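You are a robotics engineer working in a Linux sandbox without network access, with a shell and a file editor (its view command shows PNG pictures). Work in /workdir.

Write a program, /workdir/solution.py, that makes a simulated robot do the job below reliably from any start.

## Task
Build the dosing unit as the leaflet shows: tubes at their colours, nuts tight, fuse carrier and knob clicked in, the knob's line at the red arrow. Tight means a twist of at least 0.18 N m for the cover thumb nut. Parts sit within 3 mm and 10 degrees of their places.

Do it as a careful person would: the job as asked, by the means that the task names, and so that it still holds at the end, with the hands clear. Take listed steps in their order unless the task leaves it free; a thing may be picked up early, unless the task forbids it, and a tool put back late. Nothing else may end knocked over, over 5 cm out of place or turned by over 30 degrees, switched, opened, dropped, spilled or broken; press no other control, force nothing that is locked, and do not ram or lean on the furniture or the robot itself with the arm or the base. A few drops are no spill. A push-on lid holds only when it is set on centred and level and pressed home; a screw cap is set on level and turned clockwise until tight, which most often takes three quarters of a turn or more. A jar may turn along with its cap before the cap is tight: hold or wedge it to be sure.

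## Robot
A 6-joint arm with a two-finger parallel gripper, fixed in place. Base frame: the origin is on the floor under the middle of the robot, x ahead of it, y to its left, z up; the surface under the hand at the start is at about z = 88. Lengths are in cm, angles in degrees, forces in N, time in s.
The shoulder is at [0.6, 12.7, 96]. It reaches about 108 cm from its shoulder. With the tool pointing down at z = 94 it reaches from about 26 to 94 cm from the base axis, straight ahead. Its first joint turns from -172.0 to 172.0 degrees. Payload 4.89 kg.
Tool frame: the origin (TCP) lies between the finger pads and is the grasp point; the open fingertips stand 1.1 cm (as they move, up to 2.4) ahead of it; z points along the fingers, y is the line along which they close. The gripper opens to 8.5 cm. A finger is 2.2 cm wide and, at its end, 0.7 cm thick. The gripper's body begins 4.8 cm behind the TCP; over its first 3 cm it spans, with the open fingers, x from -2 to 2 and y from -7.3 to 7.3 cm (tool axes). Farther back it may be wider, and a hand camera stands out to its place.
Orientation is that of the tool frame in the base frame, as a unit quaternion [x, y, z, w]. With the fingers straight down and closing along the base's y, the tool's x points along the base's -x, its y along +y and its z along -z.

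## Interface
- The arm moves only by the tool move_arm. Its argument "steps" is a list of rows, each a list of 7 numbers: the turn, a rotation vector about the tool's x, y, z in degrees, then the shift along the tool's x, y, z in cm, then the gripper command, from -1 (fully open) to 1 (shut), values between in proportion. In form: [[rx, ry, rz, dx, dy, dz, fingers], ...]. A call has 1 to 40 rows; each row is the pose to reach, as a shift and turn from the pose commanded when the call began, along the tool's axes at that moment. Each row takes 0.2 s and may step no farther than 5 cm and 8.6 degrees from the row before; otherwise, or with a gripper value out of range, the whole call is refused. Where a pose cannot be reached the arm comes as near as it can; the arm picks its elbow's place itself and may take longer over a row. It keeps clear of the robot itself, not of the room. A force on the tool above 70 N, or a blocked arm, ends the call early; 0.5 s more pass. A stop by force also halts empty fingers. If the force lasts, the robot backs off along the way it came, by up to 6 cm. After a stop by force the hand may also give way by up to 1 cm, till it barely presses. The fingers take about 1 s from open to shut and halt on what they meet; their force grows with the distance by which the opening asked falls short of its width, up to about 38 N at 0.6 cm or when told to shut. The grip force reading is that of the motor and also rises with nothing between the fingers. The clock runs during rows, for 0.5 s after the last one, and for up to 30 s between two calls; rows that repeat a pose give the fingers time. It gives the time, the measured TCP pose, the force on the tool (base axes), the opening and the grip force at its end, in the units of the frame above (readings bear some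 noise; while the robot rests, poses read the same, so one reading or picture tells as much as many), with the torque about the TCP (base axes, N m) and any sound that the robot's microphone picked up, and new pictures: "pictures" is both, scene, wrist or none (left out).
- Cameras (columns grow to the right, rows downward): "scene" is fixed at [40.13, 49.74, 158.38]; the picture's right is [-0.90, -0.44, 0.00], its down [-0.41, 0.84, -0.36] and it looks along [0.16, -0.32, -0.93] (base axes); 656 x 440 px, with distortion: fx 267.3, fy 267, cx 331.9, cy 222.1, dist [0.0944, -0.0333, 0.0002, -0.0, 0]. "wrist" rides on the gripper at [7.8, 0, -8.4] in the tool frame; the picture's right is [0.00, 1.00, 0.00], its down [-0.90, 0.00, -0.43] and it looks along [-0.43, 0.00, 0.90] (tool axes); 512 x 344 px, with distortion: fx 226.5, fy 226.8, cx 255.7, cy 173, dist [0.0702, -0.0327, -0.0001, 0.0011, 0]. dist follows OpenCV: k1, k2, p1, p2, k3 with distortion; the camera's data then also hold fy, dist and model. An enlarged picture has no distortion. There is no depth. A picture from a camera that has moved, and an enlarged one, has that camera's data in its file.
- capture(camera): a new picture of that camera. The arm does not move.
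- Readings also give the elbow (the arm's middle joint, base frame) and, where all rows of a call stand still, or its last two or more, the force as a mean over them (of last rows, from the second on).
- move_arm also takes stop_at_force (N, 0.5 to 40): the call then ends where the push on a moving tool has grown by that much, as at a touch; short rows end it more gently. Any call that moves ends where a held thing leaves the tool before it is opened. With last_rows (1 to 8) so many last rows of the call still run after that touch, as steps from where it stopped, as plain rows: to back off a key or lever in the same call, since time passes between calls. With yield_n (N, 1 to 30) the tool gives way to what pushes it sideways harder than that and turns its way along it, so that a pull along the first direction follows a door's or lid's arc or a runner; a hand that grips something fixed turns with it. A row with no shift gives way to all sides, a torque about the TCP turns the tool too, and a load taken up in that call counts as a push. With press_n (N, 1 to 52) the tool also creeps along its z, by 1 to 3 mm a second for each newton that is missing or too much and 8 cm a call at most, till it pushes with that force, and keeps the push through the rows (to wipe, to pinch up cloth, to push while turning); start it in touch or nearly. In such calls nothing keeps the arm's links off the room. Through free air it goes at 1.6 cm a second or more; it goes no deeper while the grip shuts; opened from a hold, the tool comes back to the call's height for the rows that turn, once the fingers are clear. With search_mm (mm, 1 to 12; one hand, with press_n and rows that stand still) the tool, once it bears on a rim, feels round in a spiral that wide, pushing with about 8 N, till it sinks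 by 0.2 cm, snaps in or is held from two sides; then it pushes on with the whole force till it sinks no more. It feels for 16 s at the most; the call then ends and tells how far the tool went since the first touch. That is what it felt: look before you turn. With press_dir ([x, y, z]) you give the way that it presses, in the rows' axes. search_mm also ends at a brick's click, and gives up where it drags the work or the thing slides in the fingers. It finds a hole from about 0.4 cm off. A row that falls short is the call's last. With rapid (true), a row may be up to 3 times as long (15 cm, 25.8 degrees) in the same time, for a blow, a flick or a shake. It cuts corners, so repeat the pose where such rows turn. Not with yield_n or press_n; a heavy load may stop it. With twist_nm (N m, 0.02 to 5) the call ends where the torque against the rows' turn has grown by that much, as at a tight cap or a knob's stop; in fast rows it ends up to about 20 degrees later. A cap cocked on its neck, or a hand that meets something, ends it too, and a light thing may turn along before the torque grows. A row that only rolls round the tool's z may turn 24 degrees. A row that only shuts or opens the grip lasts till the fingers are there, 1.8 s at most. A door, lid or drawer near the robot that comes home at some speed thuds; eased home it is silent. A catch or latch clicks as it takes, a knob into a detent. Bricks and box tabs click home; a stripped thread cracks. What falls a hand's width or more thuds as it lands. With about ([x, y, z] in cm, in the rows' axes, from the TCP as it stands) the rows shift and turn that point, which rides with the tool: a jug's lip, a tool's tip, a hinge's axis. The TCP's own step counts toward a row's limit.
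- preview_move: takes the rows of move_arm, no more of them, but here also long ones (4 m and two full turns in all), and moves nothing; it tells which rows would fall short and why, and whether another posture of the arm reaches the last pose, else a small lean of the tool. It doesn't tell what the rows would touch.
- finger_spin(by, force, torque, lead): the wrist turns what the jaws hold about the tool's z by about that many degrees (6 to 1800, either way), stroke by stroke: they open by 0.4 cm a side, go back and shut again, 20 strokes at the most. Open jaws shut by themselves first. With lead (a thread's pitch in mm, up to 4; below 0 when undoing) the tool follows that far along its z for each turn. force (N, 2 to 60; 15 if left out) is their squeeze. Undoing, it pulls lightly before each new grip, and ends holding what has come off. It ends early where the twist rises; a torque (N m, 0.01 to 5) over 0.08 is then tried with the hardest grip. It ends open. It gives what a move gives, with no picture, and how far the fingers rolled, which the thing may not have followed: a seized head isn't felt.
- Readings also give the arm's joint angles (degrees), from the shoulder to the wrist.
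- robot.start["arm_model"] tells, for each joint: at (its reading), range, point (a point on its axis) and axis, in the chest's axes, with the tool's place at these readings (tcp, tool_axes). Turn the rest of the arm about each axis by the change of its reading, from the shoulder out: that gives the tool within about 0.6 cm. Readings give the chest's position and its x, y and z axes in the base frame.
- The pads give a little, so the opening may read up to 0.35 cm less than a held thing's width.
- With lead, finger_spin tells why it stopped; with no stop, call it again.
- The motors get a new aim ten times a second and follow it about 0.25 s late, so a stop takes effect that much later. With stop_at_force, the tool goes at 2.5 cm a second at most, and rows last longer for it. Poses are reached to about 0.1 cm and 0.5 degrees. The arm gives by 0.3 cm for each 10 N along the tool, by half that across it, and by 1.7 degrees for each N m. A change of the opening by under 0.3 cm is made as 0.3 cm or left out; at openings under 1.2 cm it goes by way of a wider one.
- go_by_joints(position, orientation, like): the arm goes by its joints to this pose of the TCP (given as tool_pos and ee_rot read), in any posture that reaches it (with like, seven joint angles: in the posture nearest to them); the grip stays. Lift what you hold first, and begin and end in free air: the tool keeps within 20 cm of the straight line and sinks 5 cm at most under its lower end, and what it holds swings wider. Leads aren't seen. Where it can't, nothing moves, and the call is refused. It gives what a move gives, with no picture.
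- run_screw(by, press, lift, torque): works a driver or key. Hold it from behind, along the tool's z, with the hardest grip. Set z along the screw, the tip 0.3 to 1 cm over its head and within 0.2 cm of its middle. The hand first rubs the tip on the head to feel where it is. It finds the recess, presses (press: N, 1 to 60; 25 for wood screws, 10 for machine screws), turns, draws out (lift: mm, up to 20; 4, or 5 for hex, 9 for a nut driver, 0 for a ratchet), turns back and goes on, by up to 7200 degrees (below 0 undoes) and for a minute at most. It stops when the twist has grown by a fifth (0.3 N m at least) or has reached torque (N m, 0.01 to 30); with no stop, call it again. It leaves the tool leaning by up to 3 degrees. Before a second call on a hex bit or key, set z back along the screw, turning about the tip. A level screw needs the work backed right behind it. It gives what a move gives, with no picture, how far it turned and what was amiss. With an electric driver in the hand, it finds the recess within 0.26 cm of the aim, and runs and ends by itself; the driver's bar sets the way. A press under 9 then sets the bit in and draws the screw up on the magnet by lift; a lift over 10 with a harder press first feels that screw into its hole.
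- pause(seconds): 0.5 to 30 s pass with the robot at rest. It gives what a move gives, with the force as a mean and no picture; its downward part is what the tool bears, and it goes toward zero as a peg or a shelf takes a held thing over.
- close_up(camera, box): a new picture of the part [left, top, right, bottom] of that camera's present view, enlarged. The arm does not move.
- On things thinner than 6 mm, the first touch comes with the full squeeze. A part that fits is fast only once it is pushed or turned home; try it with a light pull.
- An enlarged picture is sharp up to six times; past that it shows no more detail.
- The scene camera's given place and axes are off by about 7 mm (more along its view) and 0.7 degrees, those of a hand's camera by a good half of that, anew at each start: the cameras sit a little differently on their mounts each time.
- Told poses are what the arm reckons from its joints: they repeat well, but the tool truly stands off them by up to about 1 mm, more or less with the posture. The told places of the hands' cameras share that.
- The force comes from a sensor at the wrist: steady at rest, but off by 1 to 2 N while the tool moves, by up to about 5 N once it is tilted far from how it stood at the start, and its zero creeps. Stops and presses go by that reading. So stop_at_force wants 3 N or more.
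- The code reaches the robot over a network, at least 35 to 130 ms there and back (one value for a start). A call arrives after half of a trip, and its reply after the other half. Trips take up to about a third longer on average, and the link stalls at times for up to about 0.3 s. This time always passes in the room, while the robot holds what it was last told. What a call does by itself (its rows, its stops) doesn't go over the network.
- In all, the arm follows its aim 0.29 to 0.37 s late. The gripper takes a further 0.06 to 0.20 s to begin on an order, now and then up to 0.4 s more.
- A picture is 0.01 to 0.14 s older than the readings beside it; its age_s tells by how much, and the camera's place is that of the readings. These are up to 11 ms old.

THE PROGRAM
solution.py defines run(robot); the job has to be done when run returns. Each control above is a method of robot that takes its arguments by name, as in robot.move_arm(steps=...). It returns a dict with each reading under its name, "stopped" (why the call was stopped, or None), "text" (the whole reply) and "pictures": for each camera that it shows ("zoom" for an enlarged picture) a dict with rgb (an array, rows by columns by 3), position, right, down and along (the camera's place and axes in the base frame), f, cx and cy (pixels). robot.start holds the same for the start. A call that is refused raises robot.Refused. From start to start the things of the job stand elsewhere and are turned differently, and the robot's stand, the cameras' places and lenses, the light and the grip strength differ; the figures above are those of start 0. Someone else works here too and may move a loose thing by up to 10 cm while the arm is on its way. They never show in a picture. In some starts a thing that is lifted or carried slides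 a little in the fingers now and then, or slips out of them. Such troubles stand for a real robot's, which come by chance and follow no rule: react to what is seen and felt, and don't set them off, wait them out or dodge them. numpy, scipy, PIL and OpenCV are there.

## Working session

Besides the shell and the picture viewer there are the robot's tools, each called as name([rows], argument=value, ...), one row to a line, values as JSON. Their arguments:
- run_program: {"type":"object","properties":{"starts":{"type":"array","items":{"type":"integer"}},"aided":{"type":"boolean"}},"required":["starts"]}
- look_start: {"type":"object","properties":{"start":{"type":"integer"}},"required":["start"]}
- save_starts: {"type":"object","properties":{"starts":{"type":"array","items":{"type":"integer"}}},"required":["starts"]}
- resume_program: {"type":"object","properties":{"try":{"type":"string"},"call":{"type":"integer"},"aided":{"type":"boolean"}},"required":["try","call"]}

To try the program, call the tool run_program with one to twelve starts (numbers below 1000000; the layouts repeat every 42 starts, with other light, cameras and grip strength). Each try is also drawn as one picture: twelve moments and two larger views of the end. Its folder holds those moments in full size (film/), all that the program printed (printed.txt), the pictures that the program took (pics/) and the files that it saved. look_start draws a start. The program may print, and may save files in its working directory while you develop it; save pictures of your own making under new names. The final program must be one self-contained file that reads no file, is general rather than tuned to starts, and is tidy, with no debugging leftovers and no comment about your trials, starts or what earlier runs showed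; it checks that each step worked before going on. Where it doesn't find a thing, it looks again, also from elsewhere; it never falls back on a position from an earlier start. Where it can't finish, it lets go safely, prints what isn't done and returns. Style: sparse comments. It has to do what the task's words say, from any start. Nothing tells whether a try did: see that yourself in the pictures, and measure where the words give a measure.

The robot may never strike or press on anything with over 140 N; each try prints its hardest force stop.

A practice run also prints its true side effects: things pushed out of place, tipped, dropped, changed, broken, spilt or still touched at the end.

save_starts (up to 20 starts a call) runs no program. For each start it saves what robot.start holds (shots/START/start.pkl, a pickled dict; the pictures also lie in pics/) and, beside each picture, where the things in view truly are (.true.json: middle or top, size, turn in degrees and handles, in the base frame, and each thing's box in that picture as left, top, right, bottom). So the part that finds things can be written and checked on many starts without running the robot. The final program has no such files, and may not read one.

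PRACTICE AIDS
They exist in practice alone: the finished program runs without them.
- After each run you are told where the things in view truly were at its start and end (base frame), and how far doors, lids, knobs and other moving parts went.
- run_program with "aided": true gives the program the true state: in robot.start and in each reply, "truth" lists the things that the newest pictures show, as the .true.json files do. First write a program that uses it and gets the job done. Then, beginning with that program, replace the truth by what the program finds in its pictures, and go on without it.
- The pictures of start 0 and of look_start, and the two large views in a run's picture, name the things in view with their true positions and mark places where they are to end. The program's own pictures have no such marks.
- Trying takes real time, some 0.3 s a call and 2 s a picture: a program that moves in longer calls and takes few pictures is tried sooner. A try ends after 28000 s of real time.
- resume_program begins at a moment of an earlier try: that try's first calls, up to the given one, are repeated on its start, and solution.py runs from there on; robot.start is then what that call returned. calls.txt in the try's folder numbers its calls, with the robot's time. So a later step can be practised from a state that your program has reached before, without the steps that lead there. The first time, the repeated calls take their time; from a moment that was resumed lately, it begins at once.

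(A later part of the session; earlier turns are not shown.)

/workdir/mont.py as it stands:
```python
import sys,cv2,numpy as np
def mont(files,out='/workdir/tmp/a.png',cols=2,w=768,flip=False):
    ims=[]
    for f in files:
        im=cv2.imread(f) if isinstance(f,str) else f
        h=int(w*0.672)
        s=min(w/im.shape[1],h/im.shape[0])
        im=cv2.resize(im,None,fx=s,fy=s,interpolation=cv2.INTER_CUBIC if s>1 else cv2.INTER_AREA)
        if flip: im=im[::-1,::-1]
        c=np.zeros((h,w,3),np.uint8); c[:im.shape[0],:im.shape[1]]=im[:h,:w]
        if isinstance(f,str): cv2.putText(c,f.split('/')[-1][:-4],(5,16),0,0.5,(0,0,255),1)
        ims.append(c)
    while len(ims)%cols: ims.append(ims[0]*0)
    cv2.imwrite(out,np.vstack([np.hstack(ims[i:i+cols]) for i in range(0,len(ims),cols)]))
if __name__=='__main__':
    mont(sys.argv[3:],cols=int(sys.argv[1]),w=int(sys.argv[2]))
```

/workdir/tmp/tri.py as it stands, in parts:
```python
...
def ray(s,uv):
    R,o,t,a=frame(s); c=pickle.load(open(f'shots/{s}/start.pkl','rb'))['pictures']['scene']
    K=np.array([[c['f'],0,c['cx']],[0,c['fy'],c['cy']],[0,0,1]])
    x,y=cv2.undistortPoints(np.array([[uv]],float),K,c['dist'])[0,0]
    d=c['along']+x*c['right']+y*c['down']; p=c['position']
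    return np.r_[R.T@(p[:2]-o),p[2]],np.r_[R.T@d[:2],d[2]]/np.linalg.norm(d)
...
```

View /workdir/tmp/a.png

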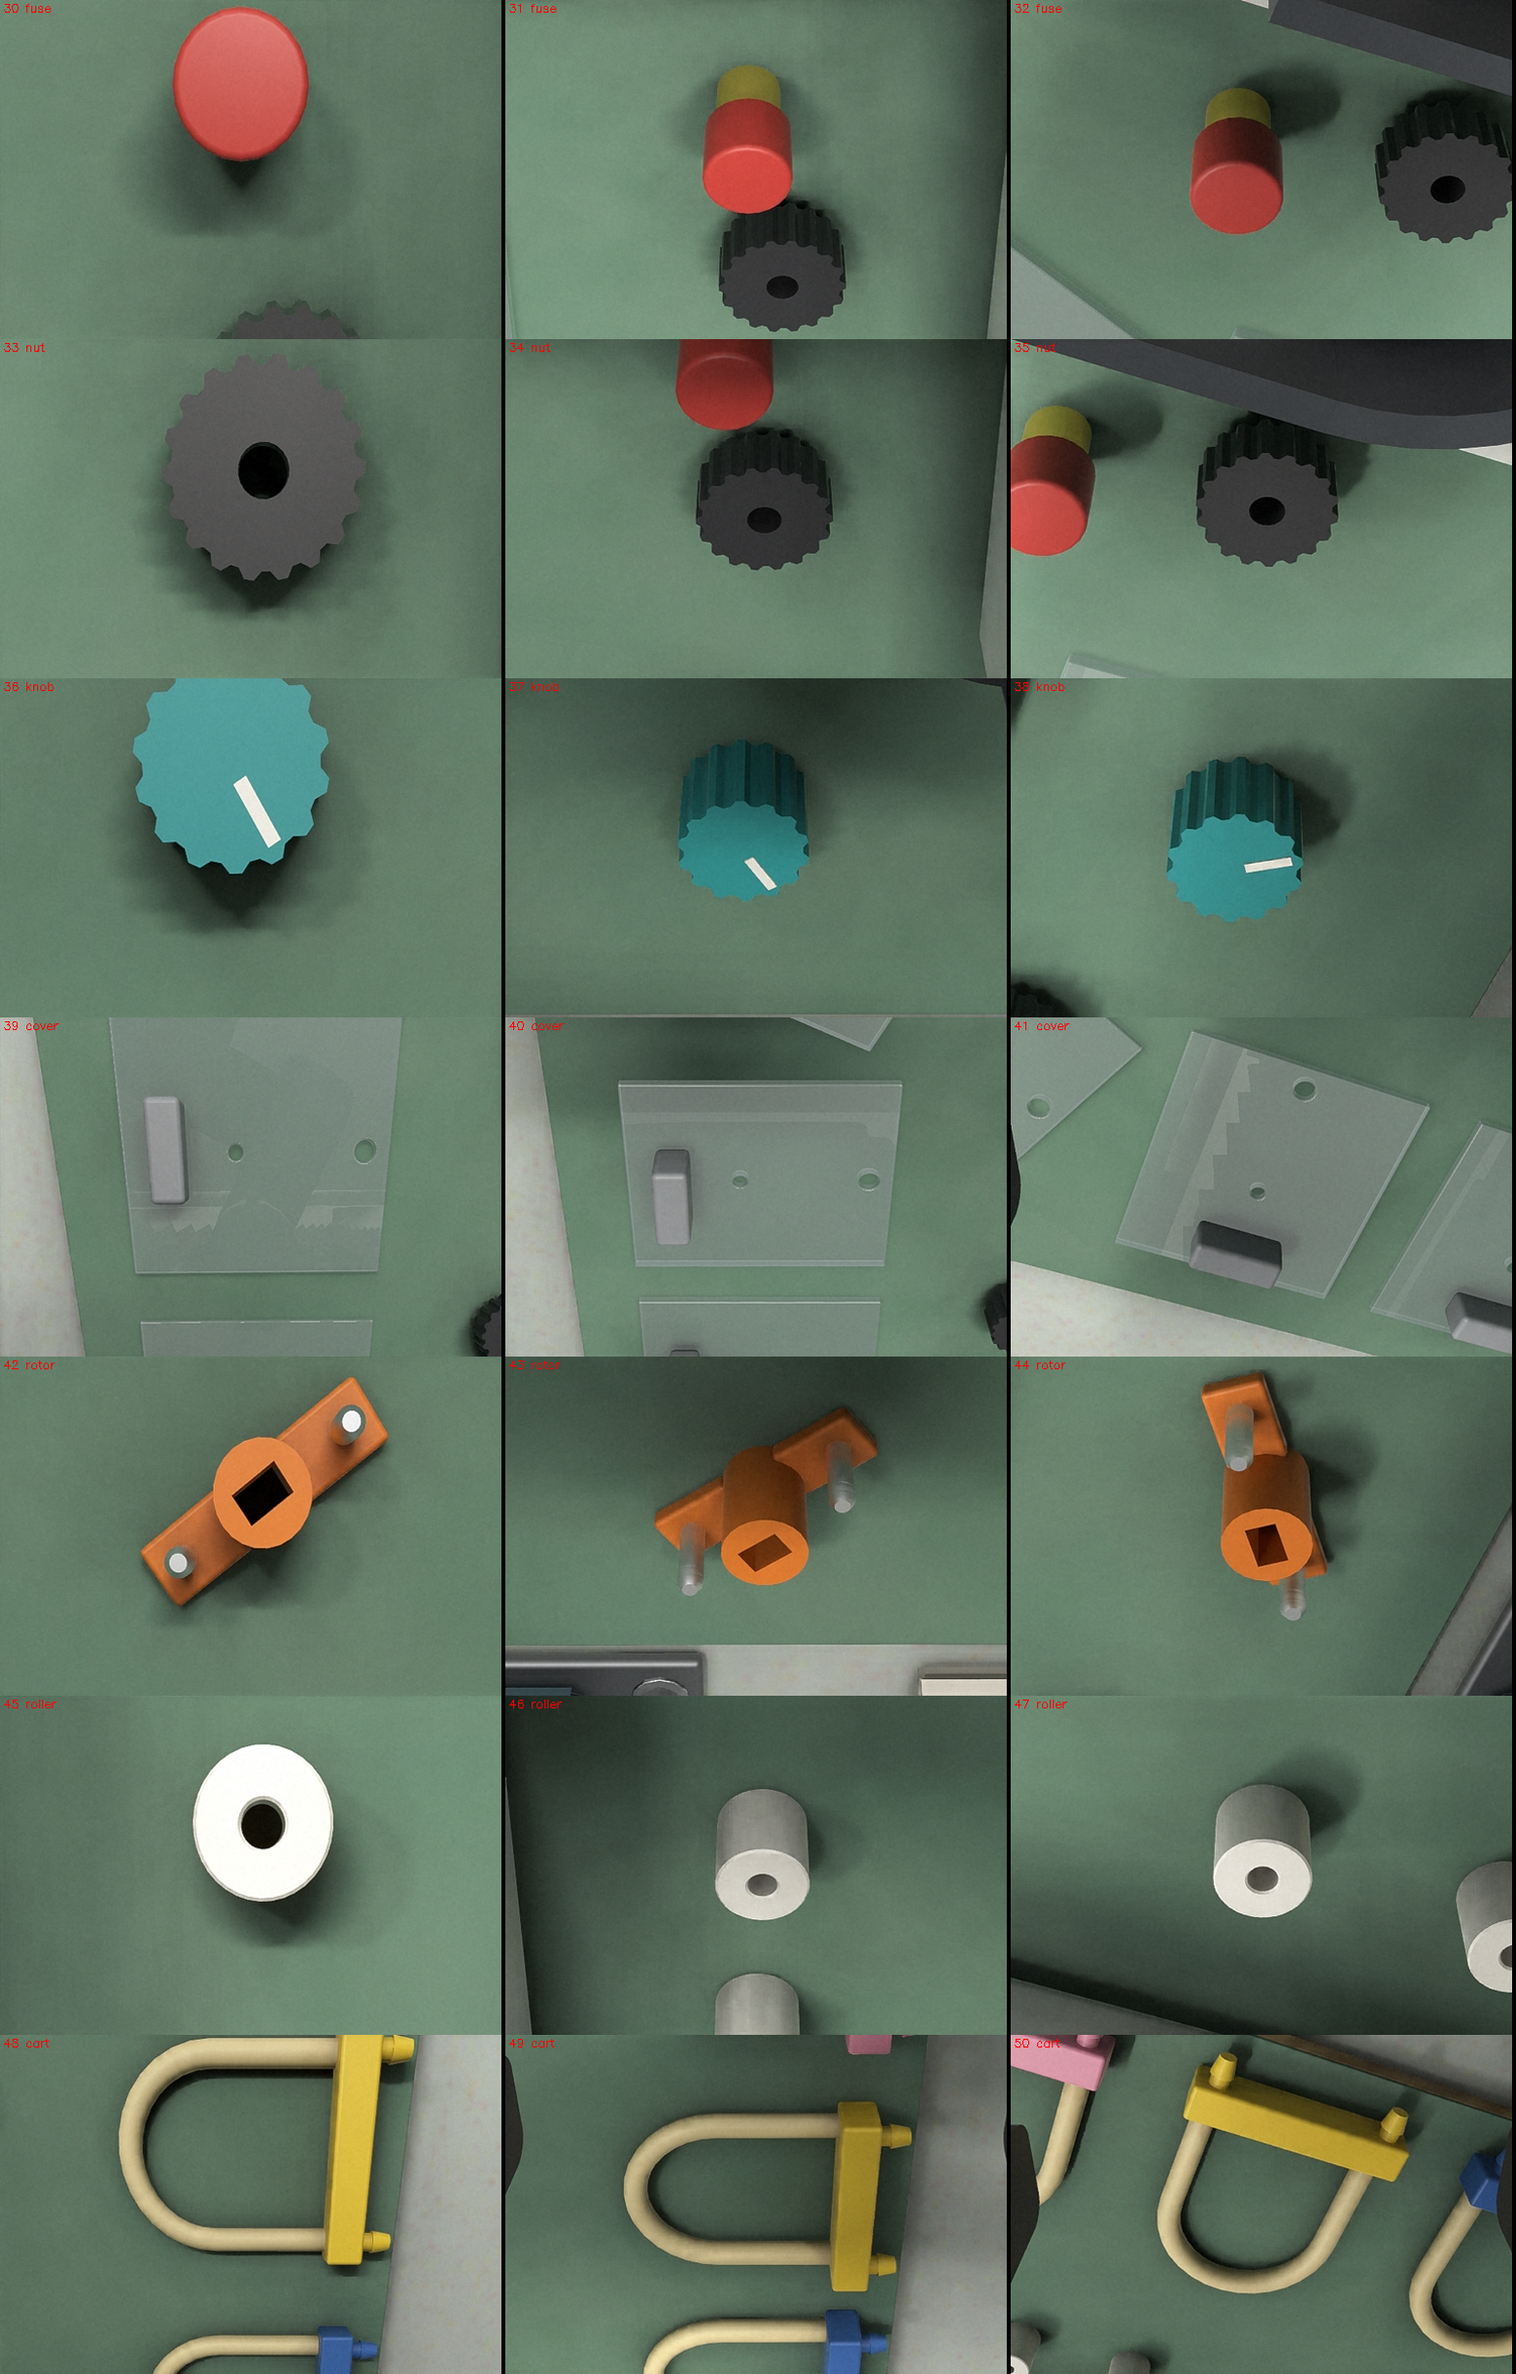

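```bash
cd /workdir; cat > tmp/ba.py <<'EOF'
import pickle,numpy as np
from scipy.spatial.transform import Rotation as Rot
from scipy.optimize import least_squares
np.set_printoptions(suppress=True,linewidth=160)
L=pickle.load(open('runs/006_start0/log.pkl','rb'))
for i,e in enumerate(L):
    c=e['pic']; R=Rot.from_quat(e['q']).inv()
    if i<9 or i%5==0: print(i,R.apply(c['position']-e['p']).round(3),R.apply(c['along']).round(4),c['position'],c['along'],c['f'],c['cx'],c['cy'],c['rgb'].shape)
def px(i,x,y):
    k=[0,4,8,12,16,20].index(i); h,w=L[i]['pic']['rgb'].shape[:2]; s=min(900/w,604/h)
    return i,(x-900*(k%2)+.5)/s-.5,(y-604*(k//2)+.5)/s-.5
O={'lab_bR':[(4,1298,77),(8,249,665),(12,1321,1053),(16,398,1249),(20,1563,1410)],
'lab_bL':[(4,1573,78),(8,232,881),(16,675,1249),(20,1577,1592)],
'lab_fR':[(4,1298,16),(8,182,655),(12,1311,1083),(20,1624,1402)],
'lab_fL':[(4,1580,17),(8,178,875),(12,1103,1030),(20,1627,1587)],
'arrowtip':[(4,1188,35),(8,187,946),(12,1394,1096),(20,1602,1317)],
'pin':[(0,538,205),(4,1435,385),(8,508,900),(12,1282,876),(16,535,1562),(20,1327,1629)],
'stud':[(0,531,401),(4,1430,542),(8,713,955),(12,1349,701),(16,530,1735),(20,1144,1684)],
'disc':[(0,524,201),(4,1424,298),(8,501,816),(12,1291,821),(16,524,1515),(20,1329,1538)],
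'wallR':[(4,1264,224),(8,341,718),(16,355,1371),(20,1481,1452),(12,1384,1052)],
'wallL':[(4,1626,224),(8,304,988),(16,727,1371),(20,1513,1694)],
'pinR':[(0,39,205),(16,50,1562)],
'kshaft':[(12,1375,1156),(20,1682,1331)],
'blockbL':[(4,1606,180),(16,712,1358),(20,1503,1645)],
'lipfL':[(4,1617,120),(16,719,1277),(20,1567,1647),(8,243,937)],
'footfL':[(4,1607,99),(4,1607,99)],
'footfR':[(4,1264,99),(8,275,635),(20,1540,1385)],
}
del O['footfL']
O={k:[px(*o) for o in v] for k,v in O.items()}
def res(x):
    out=[]
    for j,v in enumerate(O.values()):
        P=x[6+3*j:9+3*j]
        for i,u,w in v:
            c=L[i]['pic']; A=np.array([c['right'],c['down'],c['along']]); d=Rot.from_rotvec(x[3:6]).inv().apply(A@(P-c['position'])-x[:3])
            out+= [c['f']*d[0]/d[2]+c['cx']-u,c['f']*d[1]/d[2]+c['cy']-w]
    return np.r_[out,x[:3]/.4*.5,x[3:6]/.01*.5]
r=least_squares(res,np.r_[np.zeros(6),np.tile([66,11,94],len(O))],loss='soft_l1')
print(r.x[:3],np.degrees(r.x[3:6]),np.median(abs(r.fun)))
for j,k in enumerate(O): print(k,r.x[6+3*j:9+3*j].round(2))
EOF
python3 tmp/ba.py
```

```text
0 [ 7.73 -0.03 -8.47] [-0.4295  0.      0.9031] [ 67.42   9.98 113.96] [ 0.4295 -0.     -0.9031] 378.3 256.0 281.0 (346, 512, 3)
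1 [ 7.73 -0.03 -8.47] [-0.4296  0.      0.9031] [ 67.42   9.98 113.96] [ 0.4296 -0.     -0.9031] 1233.7 254.9 640.5 (346, 512, 3)
2 [ 7.73 -0.03 -8.47] [-0.4295  0.      0.9031] [ 67.42   9.98 113.96] [ 0.4295 -0.     -0.9031] 1252.5 254.8 273.3 (346, 512, 3)
3 [ 7.73 -0.03 -8.47] [-0.4295  0.      0.9031] [ 67.42   9.98 113.96] [ 0.4295 -0.     -0.9031] 231.4 256.7 173.3 (346, 512, 3)
4 [ 7.7  -0.03 -8.45] [-0.4292 -0.0003  0.9032] [ 52.66  10.03 111.32] [ 0.4292 -0.0003 -0.9032] 463.0 256.9 38.5 (346, 512, 3)
5 [ 7.7  -0.03 -8.45] [-0.4291 -0.0002  0.9032] [ 52.66  10.03 111.32] [ 0.4291 -0.0002 -0.9032] 1366.0 258.1 -300.9 (346, 512, 3)
6 [ 7.69 -0.03 -8.45] [-0.4291 -0.0002  0.9032] [ 52.67  10.03 111.32] [ 0.4291 -0.0002 -0.9032] 1378.8 258.1 -620.9 (346, 512, 3)
7 [ 7.69 -0.03 -8.45] [-0.4291 -0.0002  0.9032] [ 52.67  10.03 111.32] [ 0.4291 -0.0002 -0.9032] 231.4 256.7 173.3 (346, 512, 3)
8 [ 7.704 -0.016 -8.484] [-0.4301 -0.001   0.9027] [ 64.88  24.64 111.31] [ 0.0782 -0.4258 -0.9014] 462.9 257.3 39.1 (346, 512, 3)
10 [ 7.705 -0.026 -8.474] [-0.4302 -0.0009  0.9027] [ 64.87  24.64 111.3 ] [ 0.0783 -0.4258 -0.9014] 1387.8 -179.1 -387.9 (346, 512, 3)
15 [ 7.706 -0.027 -8.455] [-0.432  -0.0009  0.9019] [ 77.02  13.32 112.23] [-0.4109 -0.1426 -0.9005] 231.4 256.7 173.3 (346, 512, 3)
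20 [ 7.707 -0.003 -8.45 ] [-0.43   -0.0007  0.9028] [ 64.98  -4.63 111.24] [ 0.0717  0.4275 -0.9011] 462.0 256.2 39.7 (346, 512, 3)
25 [ 7.737 -0.073 -8.474] [-0.43    0.0007  0.9028] [ 59.36  15.99 109.99] [ 0.4282 -0.0012 -0.9037] 1007.3 254.1 638.8 (346, 512, 3)
30 [ 7.734 -0.05  -8.479] [-0.4303  0.0003  0.9026] [ 66.41 -10.59 110.33] [ 0.4267  0.0003 -0.9043] 1372.4 251.2 810.3 (346, 512, 3)
35 [ 7.726 -0.046 -8.459] [-0.4308 -0.      0.9024] [ 64.23   5.74 109.91] [ 0.1459 -0.4064 -0.9019] 1363.5 254.2 -176.7 (346, 512, 3)
40 [ 7.731 -0.02  -8.474] [-0.4294  0.0007  0.903 ] [ 52.15 -20.79 109.39] [ 0.424   0.0007 -0.9056] 764.3 256.1 -95.0 (346, 512, 3)
45 [ 7.726 -0.048 -8.461] [-0.429  -0.0006  0.9033] [ 64.55  34.43 110.  ] [ 0.4326  0.0021 -0.9016] 1373.7 255.2 818.3 (346, 512, 3)
50 [ 7.71  -0.021 -8.49 ] [-0.4294 -0.0014  0.9032] [ 66.27  61.9  109.87] [ 0.1452 -0.4041 -0.9032] 671.8 256.1 0.5 (346, 512, 3)
[-0.17516615  0.10329273  0.00280177] [-1.04436627  0.29251827  0.13186528] 0.7946488560747937
lab_bR [61.65  8.81 94.03]
lab_bL [61.52 15.2  94.47]
lab_fR [60.06  8.79 94.03]
lab_fL [60.1  15.23 94.39]
arrowtip [60.52  6.13 94.15]
pin [68.45 12.04 97.18]
stud [73.03 12.05 98.09]
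disc [68.48 12.05 94.09]
wallR [64.09  7.9  96.37]
wallL [63.6  15.83 97.29]
pinR [68.42  0.31 97.08]
kshaft [59.05  6.11 95.35]
blockbL [64.04 16.3  94.95]
lipfL [61.95 15.9  95.73]
footfR [62.65  8.42 93.2 ]
```

```bash
mkdir -p /workdir/src && cd /workdir && cat > src/a_geom.py <<'EOF'
"""Builds the dosing unit. Lengths are in cm, poses are 4x4 matrices."""
import itertools

import cv2
import numpy as np
from scipy import ndimage
from scipy.spatial.transform import Rotation

# ---------------------------------------------------------------- geometry


def shift(x=0.0, y=0.0, z=0.0):
    T = np.eye(4)
    T[:3, 3] = x, y, z
    return T


def turn(axis, degrees):
    T = np.eye(4)
    i, j = {'x': (1, 2), 'y': (2, 0), 'z': (0, 1)}[axis]
    T[i, i] = T[j, j] = np.cos(np.radians(degrees))
    T[j, i] = np.sin(np.radians(degrees))
    T[i, j] = -T[j, i]
    return T


def from_vector(v):
    T = shift(*v[:3])
    T[:3, :3] = Rotation.from_rotvec(v[3:], degrees=True).as_matrix()
    return T


def to_vector(T):
    return np.r_[T[:3, 3], Rotation.from_matrix(T[:3, :3]).as_rotvec(degrees=True)]


def inv(T):
    return np.linalg.inv(T)


def apply(T, points):
    return np.asarray(points, float) @ T[:3, :3].T + T[:3, 3]


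def norm(v):
    return np.linalg.norm(v, axis=-1)


def unit(v):
    return v / (norm(v)[..., None] + 1e-12)


def wrap(degrees, period=360):
    return (degrees + period / 2) % period - period / 2


def heading(v):
    return np.degrees(np.arctan2(v[1], v[0]))


def tilt(T):
    return np.degrees(np.arccos(np.clip(T[2, 2], -1, 1)))


def grid(*axes):
    return np.stack(np.meshgrid(*axes, indexing='ij'), -1).reshape(-1, len(axes))


def span(reach, step):
    return np.arange(-round(reach / step), round(reach / step) + 1) * step


# ---------------------------------------------------------------- solids and their edges


def segment(a, b, step):
    """Edge samples are rows of a point and its tangent."""
    a, b = np.array(a, float), np.array(b, float)
    n = max(1, round(norm(b - a) / step))
    t = (np.arange(n)[:, None] + 0.5) / n
    return np.c_[a + t * (b - a), np.tile(unit(b - a), (n, 1))]


def arc(x, y, z, r, step, half_angle=np.pi):
    n = max(10, round(2 * half_angle * r / step))
    a = ((np.arange(n) + 0.5) / n * 2 - 1) * half_angle
    return np.c_[x + r * np.cos(a), y + r * np.sin(a), z + 0 * a, -np.sin(a), np.cos(a), 0 * a]


def loop(corners, z, step):
    corners = np.c_[corners, np.full(len(corners), z)]
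    return np.vstack([segment(a, b, step) for a, b in zip(corners, np.roll(corners, -1, 0))])


def bend(y, z, r, front, step):
    legs = [segment((front, y + s * r, z), (0, y + s * r, z), step) for s in (-1, 1)]
    return np.vstack(legs + [arc(0, y, z, r, step, np.pi / 2)])


def flanks(path, r, eye):
    """The two outlines of a round bar along a path."""
    side = r * unit(np.cross(path[:, 3:], eye - path[:, :3]))
    return np.vstack([np.c_[path[:, :3] + s * side, s * path[:, 3:]] for s in (-1, 1)])


class Box:
    clear = False

    def __init__(self, x, y, z, fillet=0.0, drawn=True, clear=False):
        self.lo, self.hi = np.sort(np.array([x, y, z], float)).T
        self.fillet, self.drawn, self.clear = fillet, drawn, clear

    def holds(self, points):
        return np.ones(points.shape[:-1], bool)

    def hides(self, points, eye):
        ray = eye - points + 1e-9
        a, b = (self.lo + 0.01 - points) / ray, (self.hi - 0.01 - points) / ray
        near, far = np.maximum(np.minimum(a, b).max(1), 0), np.minimum(np.maximum(a, b).min(1), 1)
        hit = (far - near) * norm(ray) > 1.8 * self.fillet
        t = np.linspace(near[hit], far[hit], 16)[..., None]
        hit[hit] = self.holds(points[hit] + t * ray[hit]).any(0)
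        return hit

    def edges(self, eye, step):
        ends, out = np.array([self.lo + self.fillet, self.hi - self.fillet]), []
        for k, i, j in itertools.product(range(3), (0, 1), (0, 1)):
            a, b = (ends[np.roll([e, i, j], k), range(3)] for e in (0, 1))
            outward = np.roll([0, 2 * i - 1, 2 * j - 1], k)
            normal = unit(outward)
            if np.sum(outward * (eye - a) > 0) == 1:
                normal = unit(np.cross(b - a, eye - a))
                normal *= np.sign(normal @ outward)
            out.append(segment(a + self.fillet * normal, b + self.fillet * normal, step))
        return np.vstack(out)


class Cylinder(Box):
    def __init__(self, r, z, at=(0, 0), bore=0.0, bevel=0.0, drawn=True):
        super().__init__((at[0] - r, at[0] + r), (at[1] - r, at[1] + r), z, drawn=drawn)
        self.at, self.r, self.bore, self.bevel = np.array(at, float), r, bore, bevel

    def holds(self, points):
        d = norm(points[..., :2] - self.at)
        return (d < self.r - 0.02) & (d > self.bore + 0.02)

    def edges(self, eye, step):
        low, high = self.lo[2], self.hi[2] - self.bevel
        out = [arc(*self.at, z, self.r, step) for z in (low, high)]
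        out.append(flanks(segment((*self.at, low), (*self.at, high), step), self.r, eye))
        if self.bore:
            out += [arc(*self.at, z, self.bore, step / 2) for z in (low, high)]
        return np.vstack(out)


class Wall(Box):
    """A U-shaped wall, open towards -x."""

    def __init__(self, y, radii, front, z):
        super().__init__((front, radii[1]), (y - radii[1], y + radii[1]), z)
        self.y, self.radii = y, radii

    def holds(self, points):
        d = np.hypot(np.maximum(points[..., 0], 0), points[..., 1] - self.y)
        return (d > self.radii[0] + 0.01) & (d < self.radii[1] - 0.01)

    def edges(self, eye, step):
        return np.vstack([bend(self.y, z, r, self.lo[0], step) for r in self.radii for z in (self.lo[2], self.hi[2])])


class Mark:
    """A flat outline."""
    clear = drawn = True

    def __init__(self, corners, z):
        self.corners, self.z = np.array(corners, float), z

    def edges(self, eye, step):
        return loop(self.corners, self.z, step / 2)


def rectangle(x, y, dx, dy):
    return [(x - dx, y - dy), (x + dx, y - dy), (x + dx, y + dy), (x - dx, y + dy)]


def hidden(solids, points, eye):
    out = np.zeros(len(points), bool)
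    for solid in solids:
        if not solid.clear:
            out |= solid.hides(points, eye)
    return out
EOF
cat > tmp/core0.py <<'EOF'
exec(open('/workdir/src/a_geom.py').read())
import pickle
np.set_printoptions(suppress=True,linewidth=170,precision=3)
class View:
    def __init__(s,pic,tool=None):
        s.rgb=pic['rgb']; s.f=pic['f']; s.c=np.array([pic['cx'],pic['cy']])
        s.told=shift(*pic['position']); s.told[:3,:3]=Rotation.from_matrix(np.array([pic['right'],pic['down'],pic['along']]).T).as_matrix()
        s.T=s.told.copy(); s.tool=tool
        im=cv2.GaussianBlur(s.rgb.astype(np.float32),(0,0),1.0)
        s.gx=cv2.Sobel(im,-1,1,0)/8; s.gy=cv2.Sobel(im,-1,0,1)/8
        s.lum=cv2.GaussianBlur(im.mean(2),(0,0),3)
    def project(s,P,T=None):
        d=apply(inv(s.T if T is None else T),P); return d[...,:2]/d[...,2:]*s.f+s.c
def fingers(w=8.5):
    return [b for sg in (-1,1) for b in (Box((-1.3,1.3),(sg*(w/2-.2),sg*(w/2+1)),(-3,1.4)),Box((-2.2,2.2),(sg*(w/2-2.3),sg*9),(-9,-2.5)),Box((-1.3,1.3),(sg*(w/2),sg*(w/2+2)),(-3,0)))]+[Box((-4,4),(-5,5),(-12,-7.5))]
def samples(model,T,v,step,w=8.5):
    eye=apply(inv(T),v.T[:3,3])
    es=[m.edges(eye,step) for m in model if m.drawn]
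    E=np.vstack(es); ids=np.concatenate([[i]*len(e) for i,e in enumerate(es)])
    W=apply(T,E[:,:3]); uv=v.project(W); h,wd=v.rgb.shape[:2]
    ok=(uv>4).all(1)&(uv<[wd-5,h-5]).all(1)&(apply(inv(v.T),W)[:,2]>2)
    ok[ok]=~hidden(model,E[ok,:3],eye)
    if v.tool is not None: ok[ok]=~hidden(fingers(w),apply(inv(v.tool),W[ok]),apply(inv(v.tool),v.T[:3,3]))
    return E,ok,ids
def search(v,T,E,reach,thr=0.012):
    p=v.project(apply(T,E[:,:3])); t=unit(v.project(apply(T,E[:,:3]+.01*E[:,3:]))-p); n=np.c_[-t[:,1],t[:,0]]
    s=span(reach+1,.5)
    q=(p[:,None]+s[None,:,None]*n[:,None]).astype(np.float32)
    gx=sum(cv2.remap(v.gx,q+(k*t[:,None]).astype(np.float32),None,cv2.INTER_CUBIC) for k in (-1.5,0,1.5))/3
    gy=sum(cv2.remap(v.gy,q+(k*t[:,None]).astype(np.float32),None,cv2.INTER_CUBIC) for k in (-1.5,0,1.5))/3
    m=norm(gx*n[:,None,:1]+gy*n[:,None,1:]); mt=norm(gx*t[:,None,:1]+gy*t[:,None,1:])
    rel=(m-1.5*mt)/(cv2.remap(v.lum,q,None,cv2.INTER_LINEAR)+40)
    pk=np.zeros(m.shape,bool); pk[:,1:-1]=(m[:,1:-1]>=m[:,2:])&(m[:,1:-1]>m[:,:-2])
    sc=np.where(pk&(rel>thr),np.sqrt(np.abs(rel))*np.exp(-.5*(s/reach*1.3)**2),0)
    k=np.clip(sc.argmax(1),1,len(s)-2); i=np.arange(len(k))
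    a,b,c=m[i,k-1],m[i,k],m[i,k+1]
    d=s[k]+.5*np.clip(.5*(a-c)/(a-2*b+c-1e-9),-1,1)
    return p+d[:,None]*n,n,np.where(sc[i,k]>0,rel[i,k],0),d
def draw(v,T,E,hit=None,z=2):
    im=cv2.resize(v.rgb[:,:,::-1],None,fx=z,fy=z,interpolation=cv2.INTER_CUBIC)
    im=(255*(im/255)**.75).astype(np.uint8)
    for i,p in enumerate(v.project(apply(T,E[:,:3]))):
        cv2.circle(im,tuple((((p+.5)*z-.5)*16).round().astype(int)),14,(0,0,255) if hit is None or not hit[i] else (0,255,0),-1,cv2.LINE_AA,4)
    return im
def toolT(e):
    T=shift(*e['p']); T[:3,:3]=Rotation.from_quat(e['q']).as_matrix(); return T
def bundle(par,free,build,views,sched,step=.25,sig={},verbose=True,w=8.5):
    """build(par,i,view)->(model,T,camT)"""
    par=dict(par); p0=dict(par)
    for reach in sched:
        H=np.diag([1/sig.get(k,1.)**2 for k in free]); g=np.array([(p0[k]-par[k])/sig.get(k,1.)**2 for k in free]); rs=[]; out=[]
        for i,v in enumerate(views):
            model,T,v.T=build(par,i,v)
            E,ok,ids=samples(model,T,v,step,w); eye=apply(inv(T),v.T[:3,3])
            if ok.sum()<3: out.append((v,T,E[ok],None)); continue
            q,n,st,d=search(v,T,E[ok],reach)
            wt=np.minimum(st/.06,1)/(1+(d/(reach*.25))**2)**2
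            base=v.project(apply(T,E[ok,:3])); J=np.zeros((ok.sum(),len(free)))
            for j,k in enumerate(free):
                if '@' in k and int(k.split('@')[1])!=i: continue
                for eps in (1e-5,-1e-5):
                    m2,T2,C2=build({**par,k:par[k]+eps},i,v)
                    E2=np.vstack([m.edges(eye,step) for m in m2 if m.drawn]) if not (k[0] in 'MT' or '@' in k) else E
                    if len(E2)==len(E): J[:,j]=((v.project(apply(T2,E2[ok,:3]),C2)-base)*n).sum(1)/eps; break
            H+=J.T@(wt[:,None]*J); g+=J.T@(wt*d); rs.append(np.abs(d[st>0])); out.append((v,T,E[ok],(st>0)&(abs(d)<1)))
        dx=np.linalg.solve(H,g)
        for j,k in enumerate(free): par[k]+=dx[j]
    if verbose: print('med',np.median(np.concatenate(rs)).round(3),{k:round(float(par[k]),3) for k in free if '@' not in k})
    return par,out
def vec(par,name,suffix=''): return np.array([par.get(f'{name}{i}{suffix}',0.) for i in range(6)])
def keys(name,suffix='',idx=range(6)): return [f'{name}{i}{suffix}' for i in idx]
EOF
cat > tmp/fitunit.py <<'EOF'
exec(open('/workdir/tmp/core0.py').read())
import sys; sys.path.insert(0,'/workdir')
from mont import mont
L=pickle.load(open('runs/006_start0/log.pkl','rb'))
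views=[View(e['pic'],toolT(e)) for e in L if e['tag'] in('pump','all')]
par=dict(T0=68.48,T1=12.05,T2=94.1,T3=0,T4=0,T5=0,M0=-.175,M1=.1,M2=0,M3=-1.04,M4=.29,M5=.13,pitch=11.7,lx=-7.65,lw=.75,ll=3.2,dr=.8,dz=.1,ri=3.7,ro=4.2,rl=2.7,front=-4.7,wz=2.8,lz=.8,bx=-6.4,bz=.8,lipx=-6.2,lipz=1.1,kx=-9.4,ky=-5.9,hr=1.1,hb=.7,hz=1.3,a0=-7.95,a1=-7.4,aw=.3,dotr=1.5)
def marks(p):
    return [Mark(rectangle(p['lx'],k*p['pitch'],p['lw'],p['ll']),0) for k in (-1,0,1)]+[Cylinder(p['dr'],(0,p['dz']),(0,k*p['pitch'])) for k in (-1,0,1)]+[Mark([(p['a0'],p['ky']),(p['a1'],p['ky']-p['aw']),(p['a1'],p['ky']+p['aw'])],0)]
def full(p):
    m=marks(p)
    for k in (-1,0,1):
        y=k*p['pitch']
        m+=[Wall(y,(p['ri'],p['ro']),p['front'],(0,p['wz'])),Wall(y,(p['rl'],p['ri']),p['front'],(0,p['lz'])),Box((p['bx'],p['front']),(y-p['ro'],y+p['ro']),(0,p['bz'])),Box((p['bx'],p['lipx']),(y-p['ro'],y+p['ro']),(p['bz'],p['lipz'])),Box((-.35,.35),(y-.22,y+.22),(0,3),drawn=False)]
    m+=[Cylinder(p['hr'],(0,p['hz']),(p['kx'],-p['ky']),p['hb'])]
    return m
if __name__=='__main__':
  b=lambda M:(lambda p,i,v:(M(p),from_vector(vec(p,'T')),v.told@from_vector(vec(p,'M'))))
  par,out=bundle(par,keys('T',idx=(0,1,2,5))+keys('M')+['pitch','lx','lw','ll','dr','ky','a0','a1','aw'],b(marks),views,[10,8,6,4,3,2])
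  par,out=bundle(par,['ri','ro','rl','front','wz','lz','bx','bz','kx','hr','hz'],b(full),views,[10,8,6,4,3,2])
  mont([draw(*o) for o in out[::2]],cols=2,w=900)
  pickle.dump(par,open('tmp/unit.pkl','wb'))
EOF
time python3 tmp/fitunit.py
```

```text
med 0.177 {'T0': 68.445, 'T1': 12.047, 'T2': 93.482, 'T5': 0.081, 'M0': -0.093, 'M1': 0.303, 'M2': 0.502, 'M3': 0.205, 'M4': 0.072, 'M5': -0.034, 'pitch': 11.798, 'lx': -7.593, 'lw': 0.797, 'll': 3.295, 'dr': 0.874, 'ky': -5.894, 'a0': -7.943, 'a1': -7.324, 'aw': 0.292}
med 0.245 {'ri': 3.692, 'ro': 4.199, 'rl': 2.77, 'front': -4.424, 'wz': 2.567, 'lz': 0.759, 'bx': -6.257, 'bz': 0.758, 'kx': -9.4, 'hr': 1.039, 'hz': 1.162}
real	0m13.378s
user	0m13.268s
sys	0m0.260s
```

View /workdir/tmp/a.png

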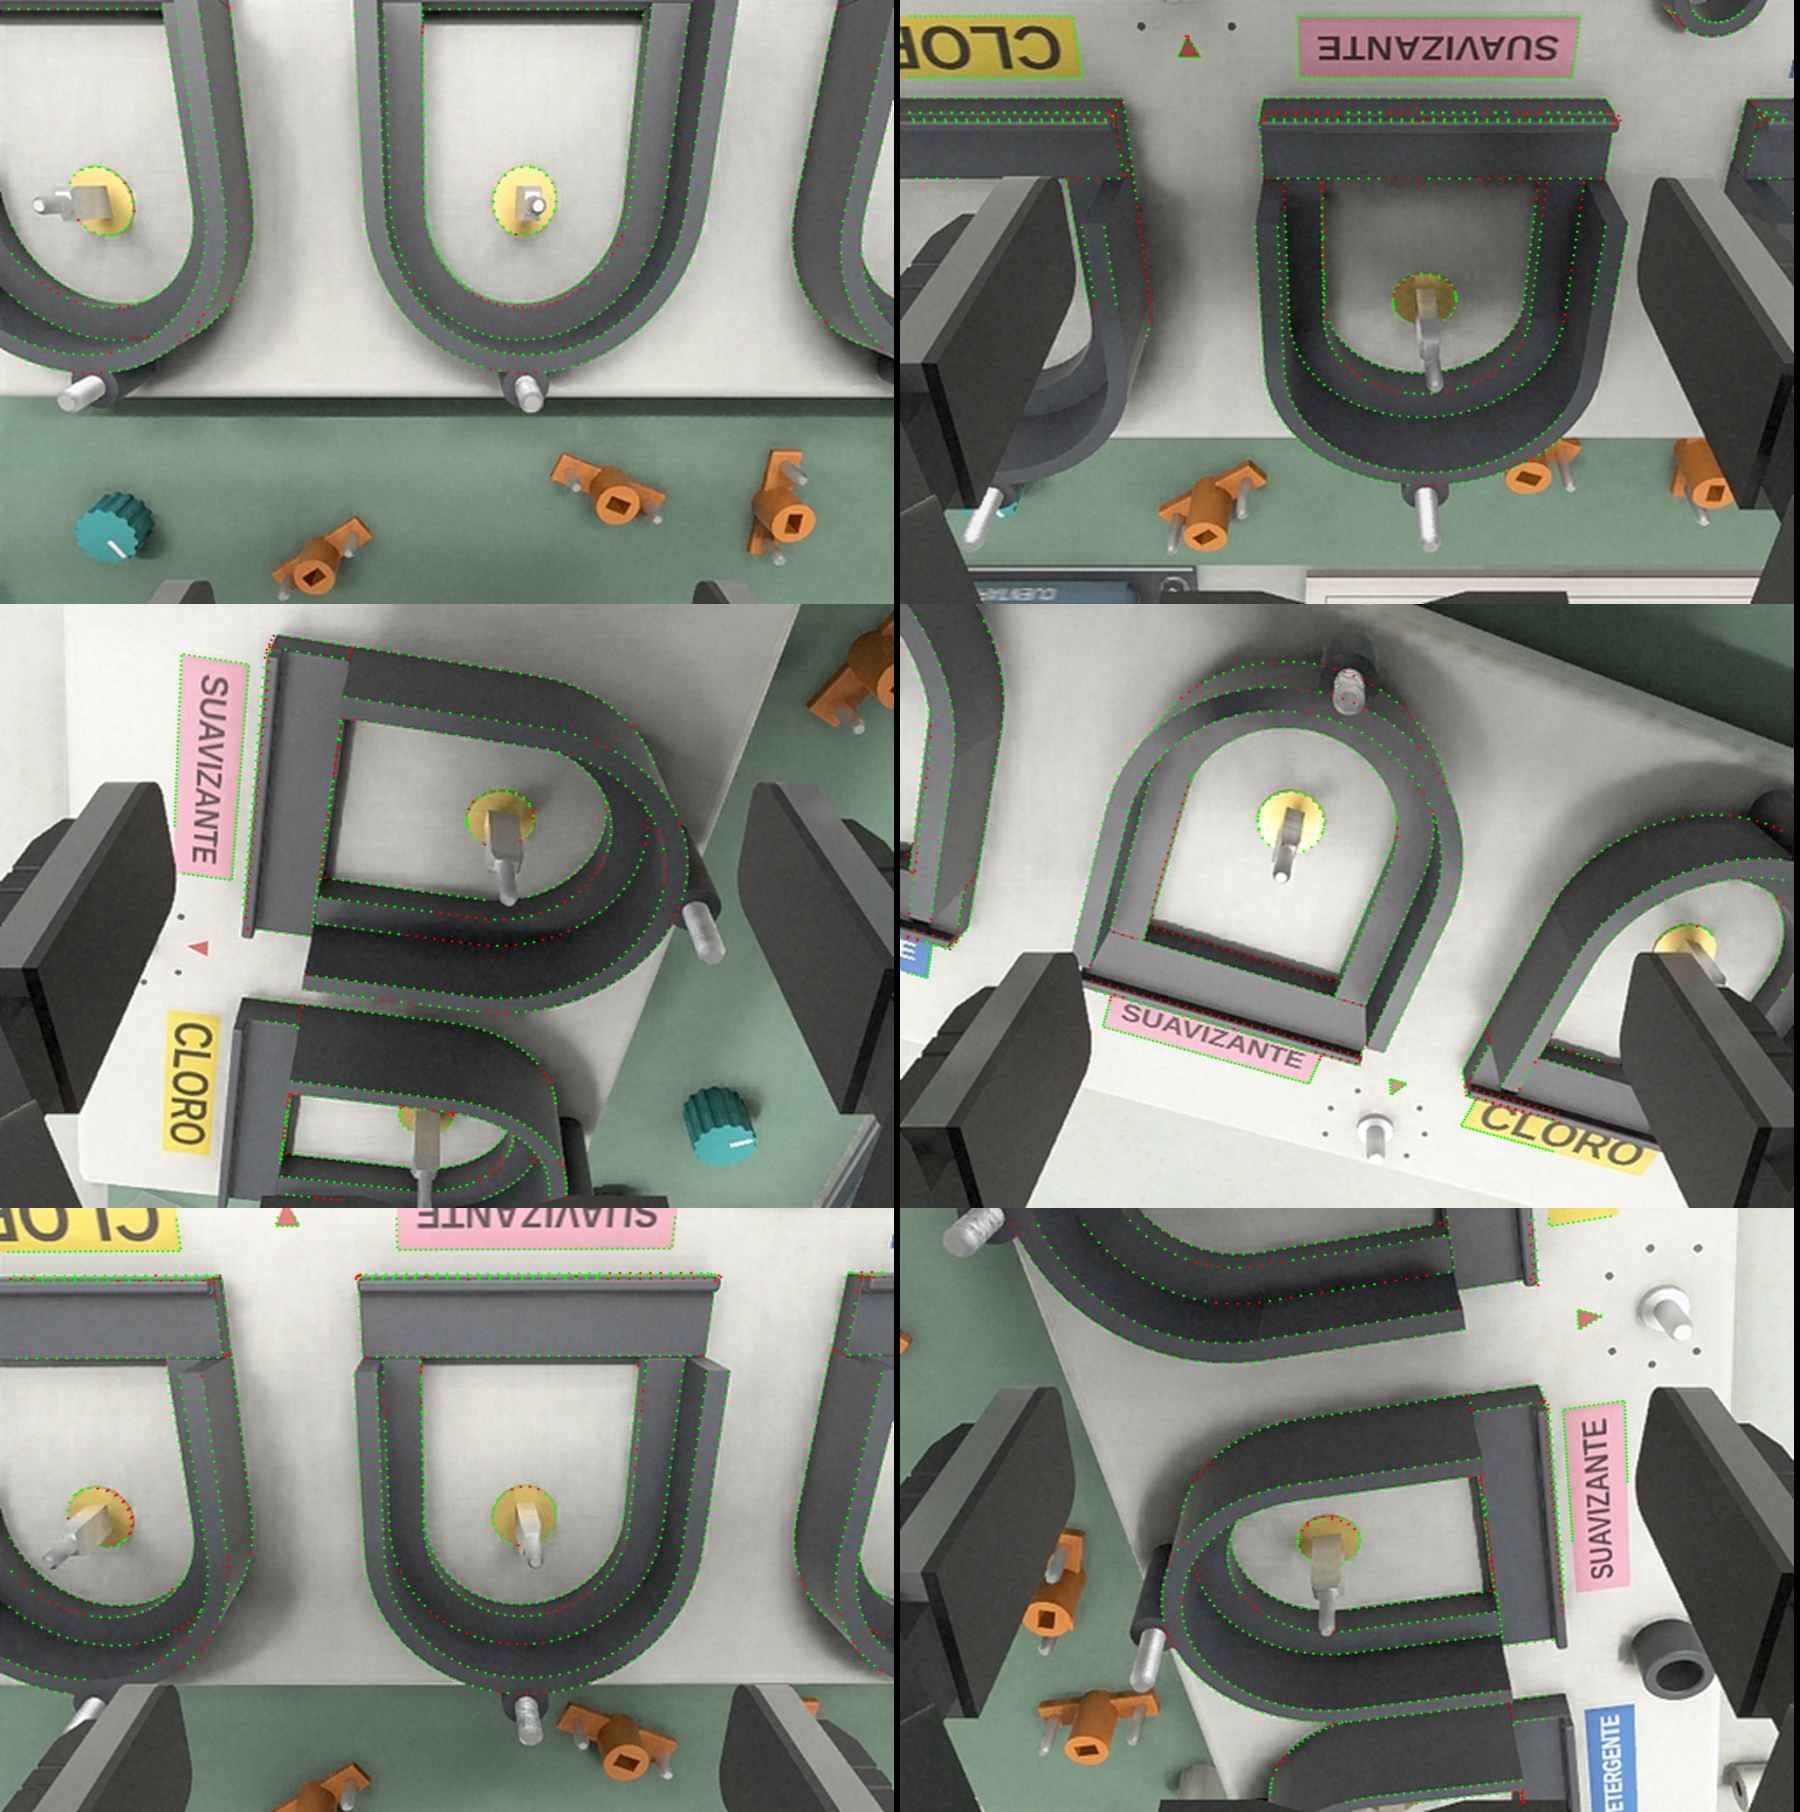

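```bash
cd /workdir; cat > tmp/fitunit2.py <<'EOF'
exec(open('/workdir/tmp/core0.py').read())
import sys; sys.path.insert(0,'/workdir')
from mont import mont
L=pickle.load(open('runs/006_start0/log.pkl','rb'))
sel=[e for e in L if e['tag'] in('pump','all','shaft','stud','holder','kshaft')]
views=[View(e['pic'],toolT(e)) for e in sel]
par=pickle.load(open('tmp/unit.pkl','rb'))
par.update(T2=93.45,mz=.03,wz=2.6,lz=.8,bz=.8,lipx=-6.0,lipz=1.2,hz=1.2,dr=.9,dz=.05,sx=4.6,sr=.3,sz=4.3,stz=4.5,str=.2,br=.6,px=.35,py=.22,pz=2.0,pr=.2,pz2=3.2,ptz=3.4,ptr=.12,kr=.3,kz=1.3,ktz=1.5,ktr=.2,kdr=.55,kdz=.15,ux0=-11.6,ux1=5.2,uy=17.5,bb=-4.4,by=4.2,dot=.1)
class Ring(Mark):
    def __init__(s,x,y,z,r): s.a=(x,y,z,r)
    def edges(s,eye,step): return arc(*s.a,step/2)
def full(p):
    m=[Mark(rectangle(p['lx'],k*p['pitch'],p['lw'],p['ll']),p['mz']) for k in (-1,0,1)]+[Cylinder(p['dr'],(0,p['dz']),(0,k*p['pitch'])) for k in (-1,0,1)]+[Mark([(p['a0'],p['ky']),(p['a1'],p['ky']-p['aw']),(p['a1'],p['ky']+p['aw'])],p['mz'])]
    for k in (-1,0,1):
        y=k*p['pitch']
        m+=[Wall(y,(p['ri'],p['ro']),p['front'],(0,p['wz'])),Wall(y,(p['rl'],p['ri']),p['front'],(0,p['lz'])),Box((p['bx'],p['bb']),(y-p['by'],y+p['by']),(0,p['bz'])),Box((p['bx'],p['lipx']),(y-p['by'],y+p['by']),(p['bz'],p['lipz'])),Box((-p['px'],p['px']),(y-p['py'],y+p['py']),(p['dz'],p['pz'])),
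          Cylinder(p['pr'],(p['pz']+.2,p['pz2']),(0,y)),Ring(0,y,p['ptz'],p['ptr']),Cylinder(p['br'],(0,p['wz']),(p['sx'],y)),Cylinder(p['sr'],(p['wz'],p['sz']),(p['sx'],y)),Ring(p['sx'],y,p['stz'],p['str'])]
    m+=[Cylinder(p['hr'],(0,p['hz']),(p['kx'],-p['ky']),p['hb']),Cylinder(p['kr'],(p['kdz'],p['kz']),(p['kx'],p['ky'])),Cylinder(p['kdr'],(0,p['kdz']),(p['kx'],p['ky'])),Ring(p['kx'],p['ky'],p['ktz'],p['ktr']),Box((p['ux0'],p['ux1']),(-p['uy'],p['uy']),(-4,0),fillet=.4)]
    return m
b=lambda M:(lambda p,i,v:(M(p),from_vector(vec(p,'T')),v.told@from_vector(vec(p,'M')+vec(p,'V',f'@{i}'))))
vk=[k for i in range(len(views)) for k in keys('V',f'@{i}',(0,1))]
for k in vk: par[k]=0
sig={k:.015 for k in vk}; sig.update({k:.1 for k in par if k not in sig and k[0]!='u'})
free=[k for k in par if k not in('T3','T4','dot','dotr','pitch')]; par['pitch']=11.8
par,out=bundle(par,free,b(full),views,[9,7,5,4,3,2],sig=sig,step=.15)
mont([draw(*o) for o,e in zip(out,sel) if e['tag'] not in ('pump',)][:21],cols=3,w=560)
pickle.dump(par,open('tmp/unit2.pkl','wb'))
EOF
time python3 tmp/fitunit2.py
```

```text
med 0.19 {'T0': 68.451, 'T1': 12.05, 'T2': 93.443, 'T5': 0.052, 'M0': -0.086, 'M1': 0.276, 'M2': 0.506, 'M3': 0.159, 'M4': 0.035, 'M5': -0.044, 'lx': -7.597, 'lw': 0.798, 'll': 3.297, 'dr': 0.891, 'dz': 0.063, 'ri': 3.694, 'ro': 4.199, 'rl': 2.776, 'front': -4.424, 'wz': 2.599, 'lz': 0.796, 'bx': -6.238, 'bz': 0.798, 'lipx': -5.983, 'lipz': 1.156, 'kx': -9.398, 'ky': -5.903, 'hr': 1.048, 'hb': 0.687, 'hz': 1.152, 'a0': -7.926, 'a1': -7.332, 'aw': 0.292, 'mz': 0.024, 'sx': 4.561, 'sr': 0.297, 'sz': 4.182, 'stz': 4.509, 'str': 0.19, 'br': 0.628, 'px': 0.401, 'py': 0.252, 'pz': 1.96, 'pr': 0.199, 'pz2': 3.103, 'ptz': 3.211, 'ptr': 0.116, 'kr': 0.298, 'kz': 1.374, 'ktz': 1.456, 'ktr':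 0.199, 'kdr': 0.576, 'kdz': 0.207, 'ux0': -11.368, 'ux1': 5.211, 'uy': 17.553, 'bb': -4.426, 'by': 4.185}
real	2m23.081s
user	2m40.703s
sys	0m0.392s
```

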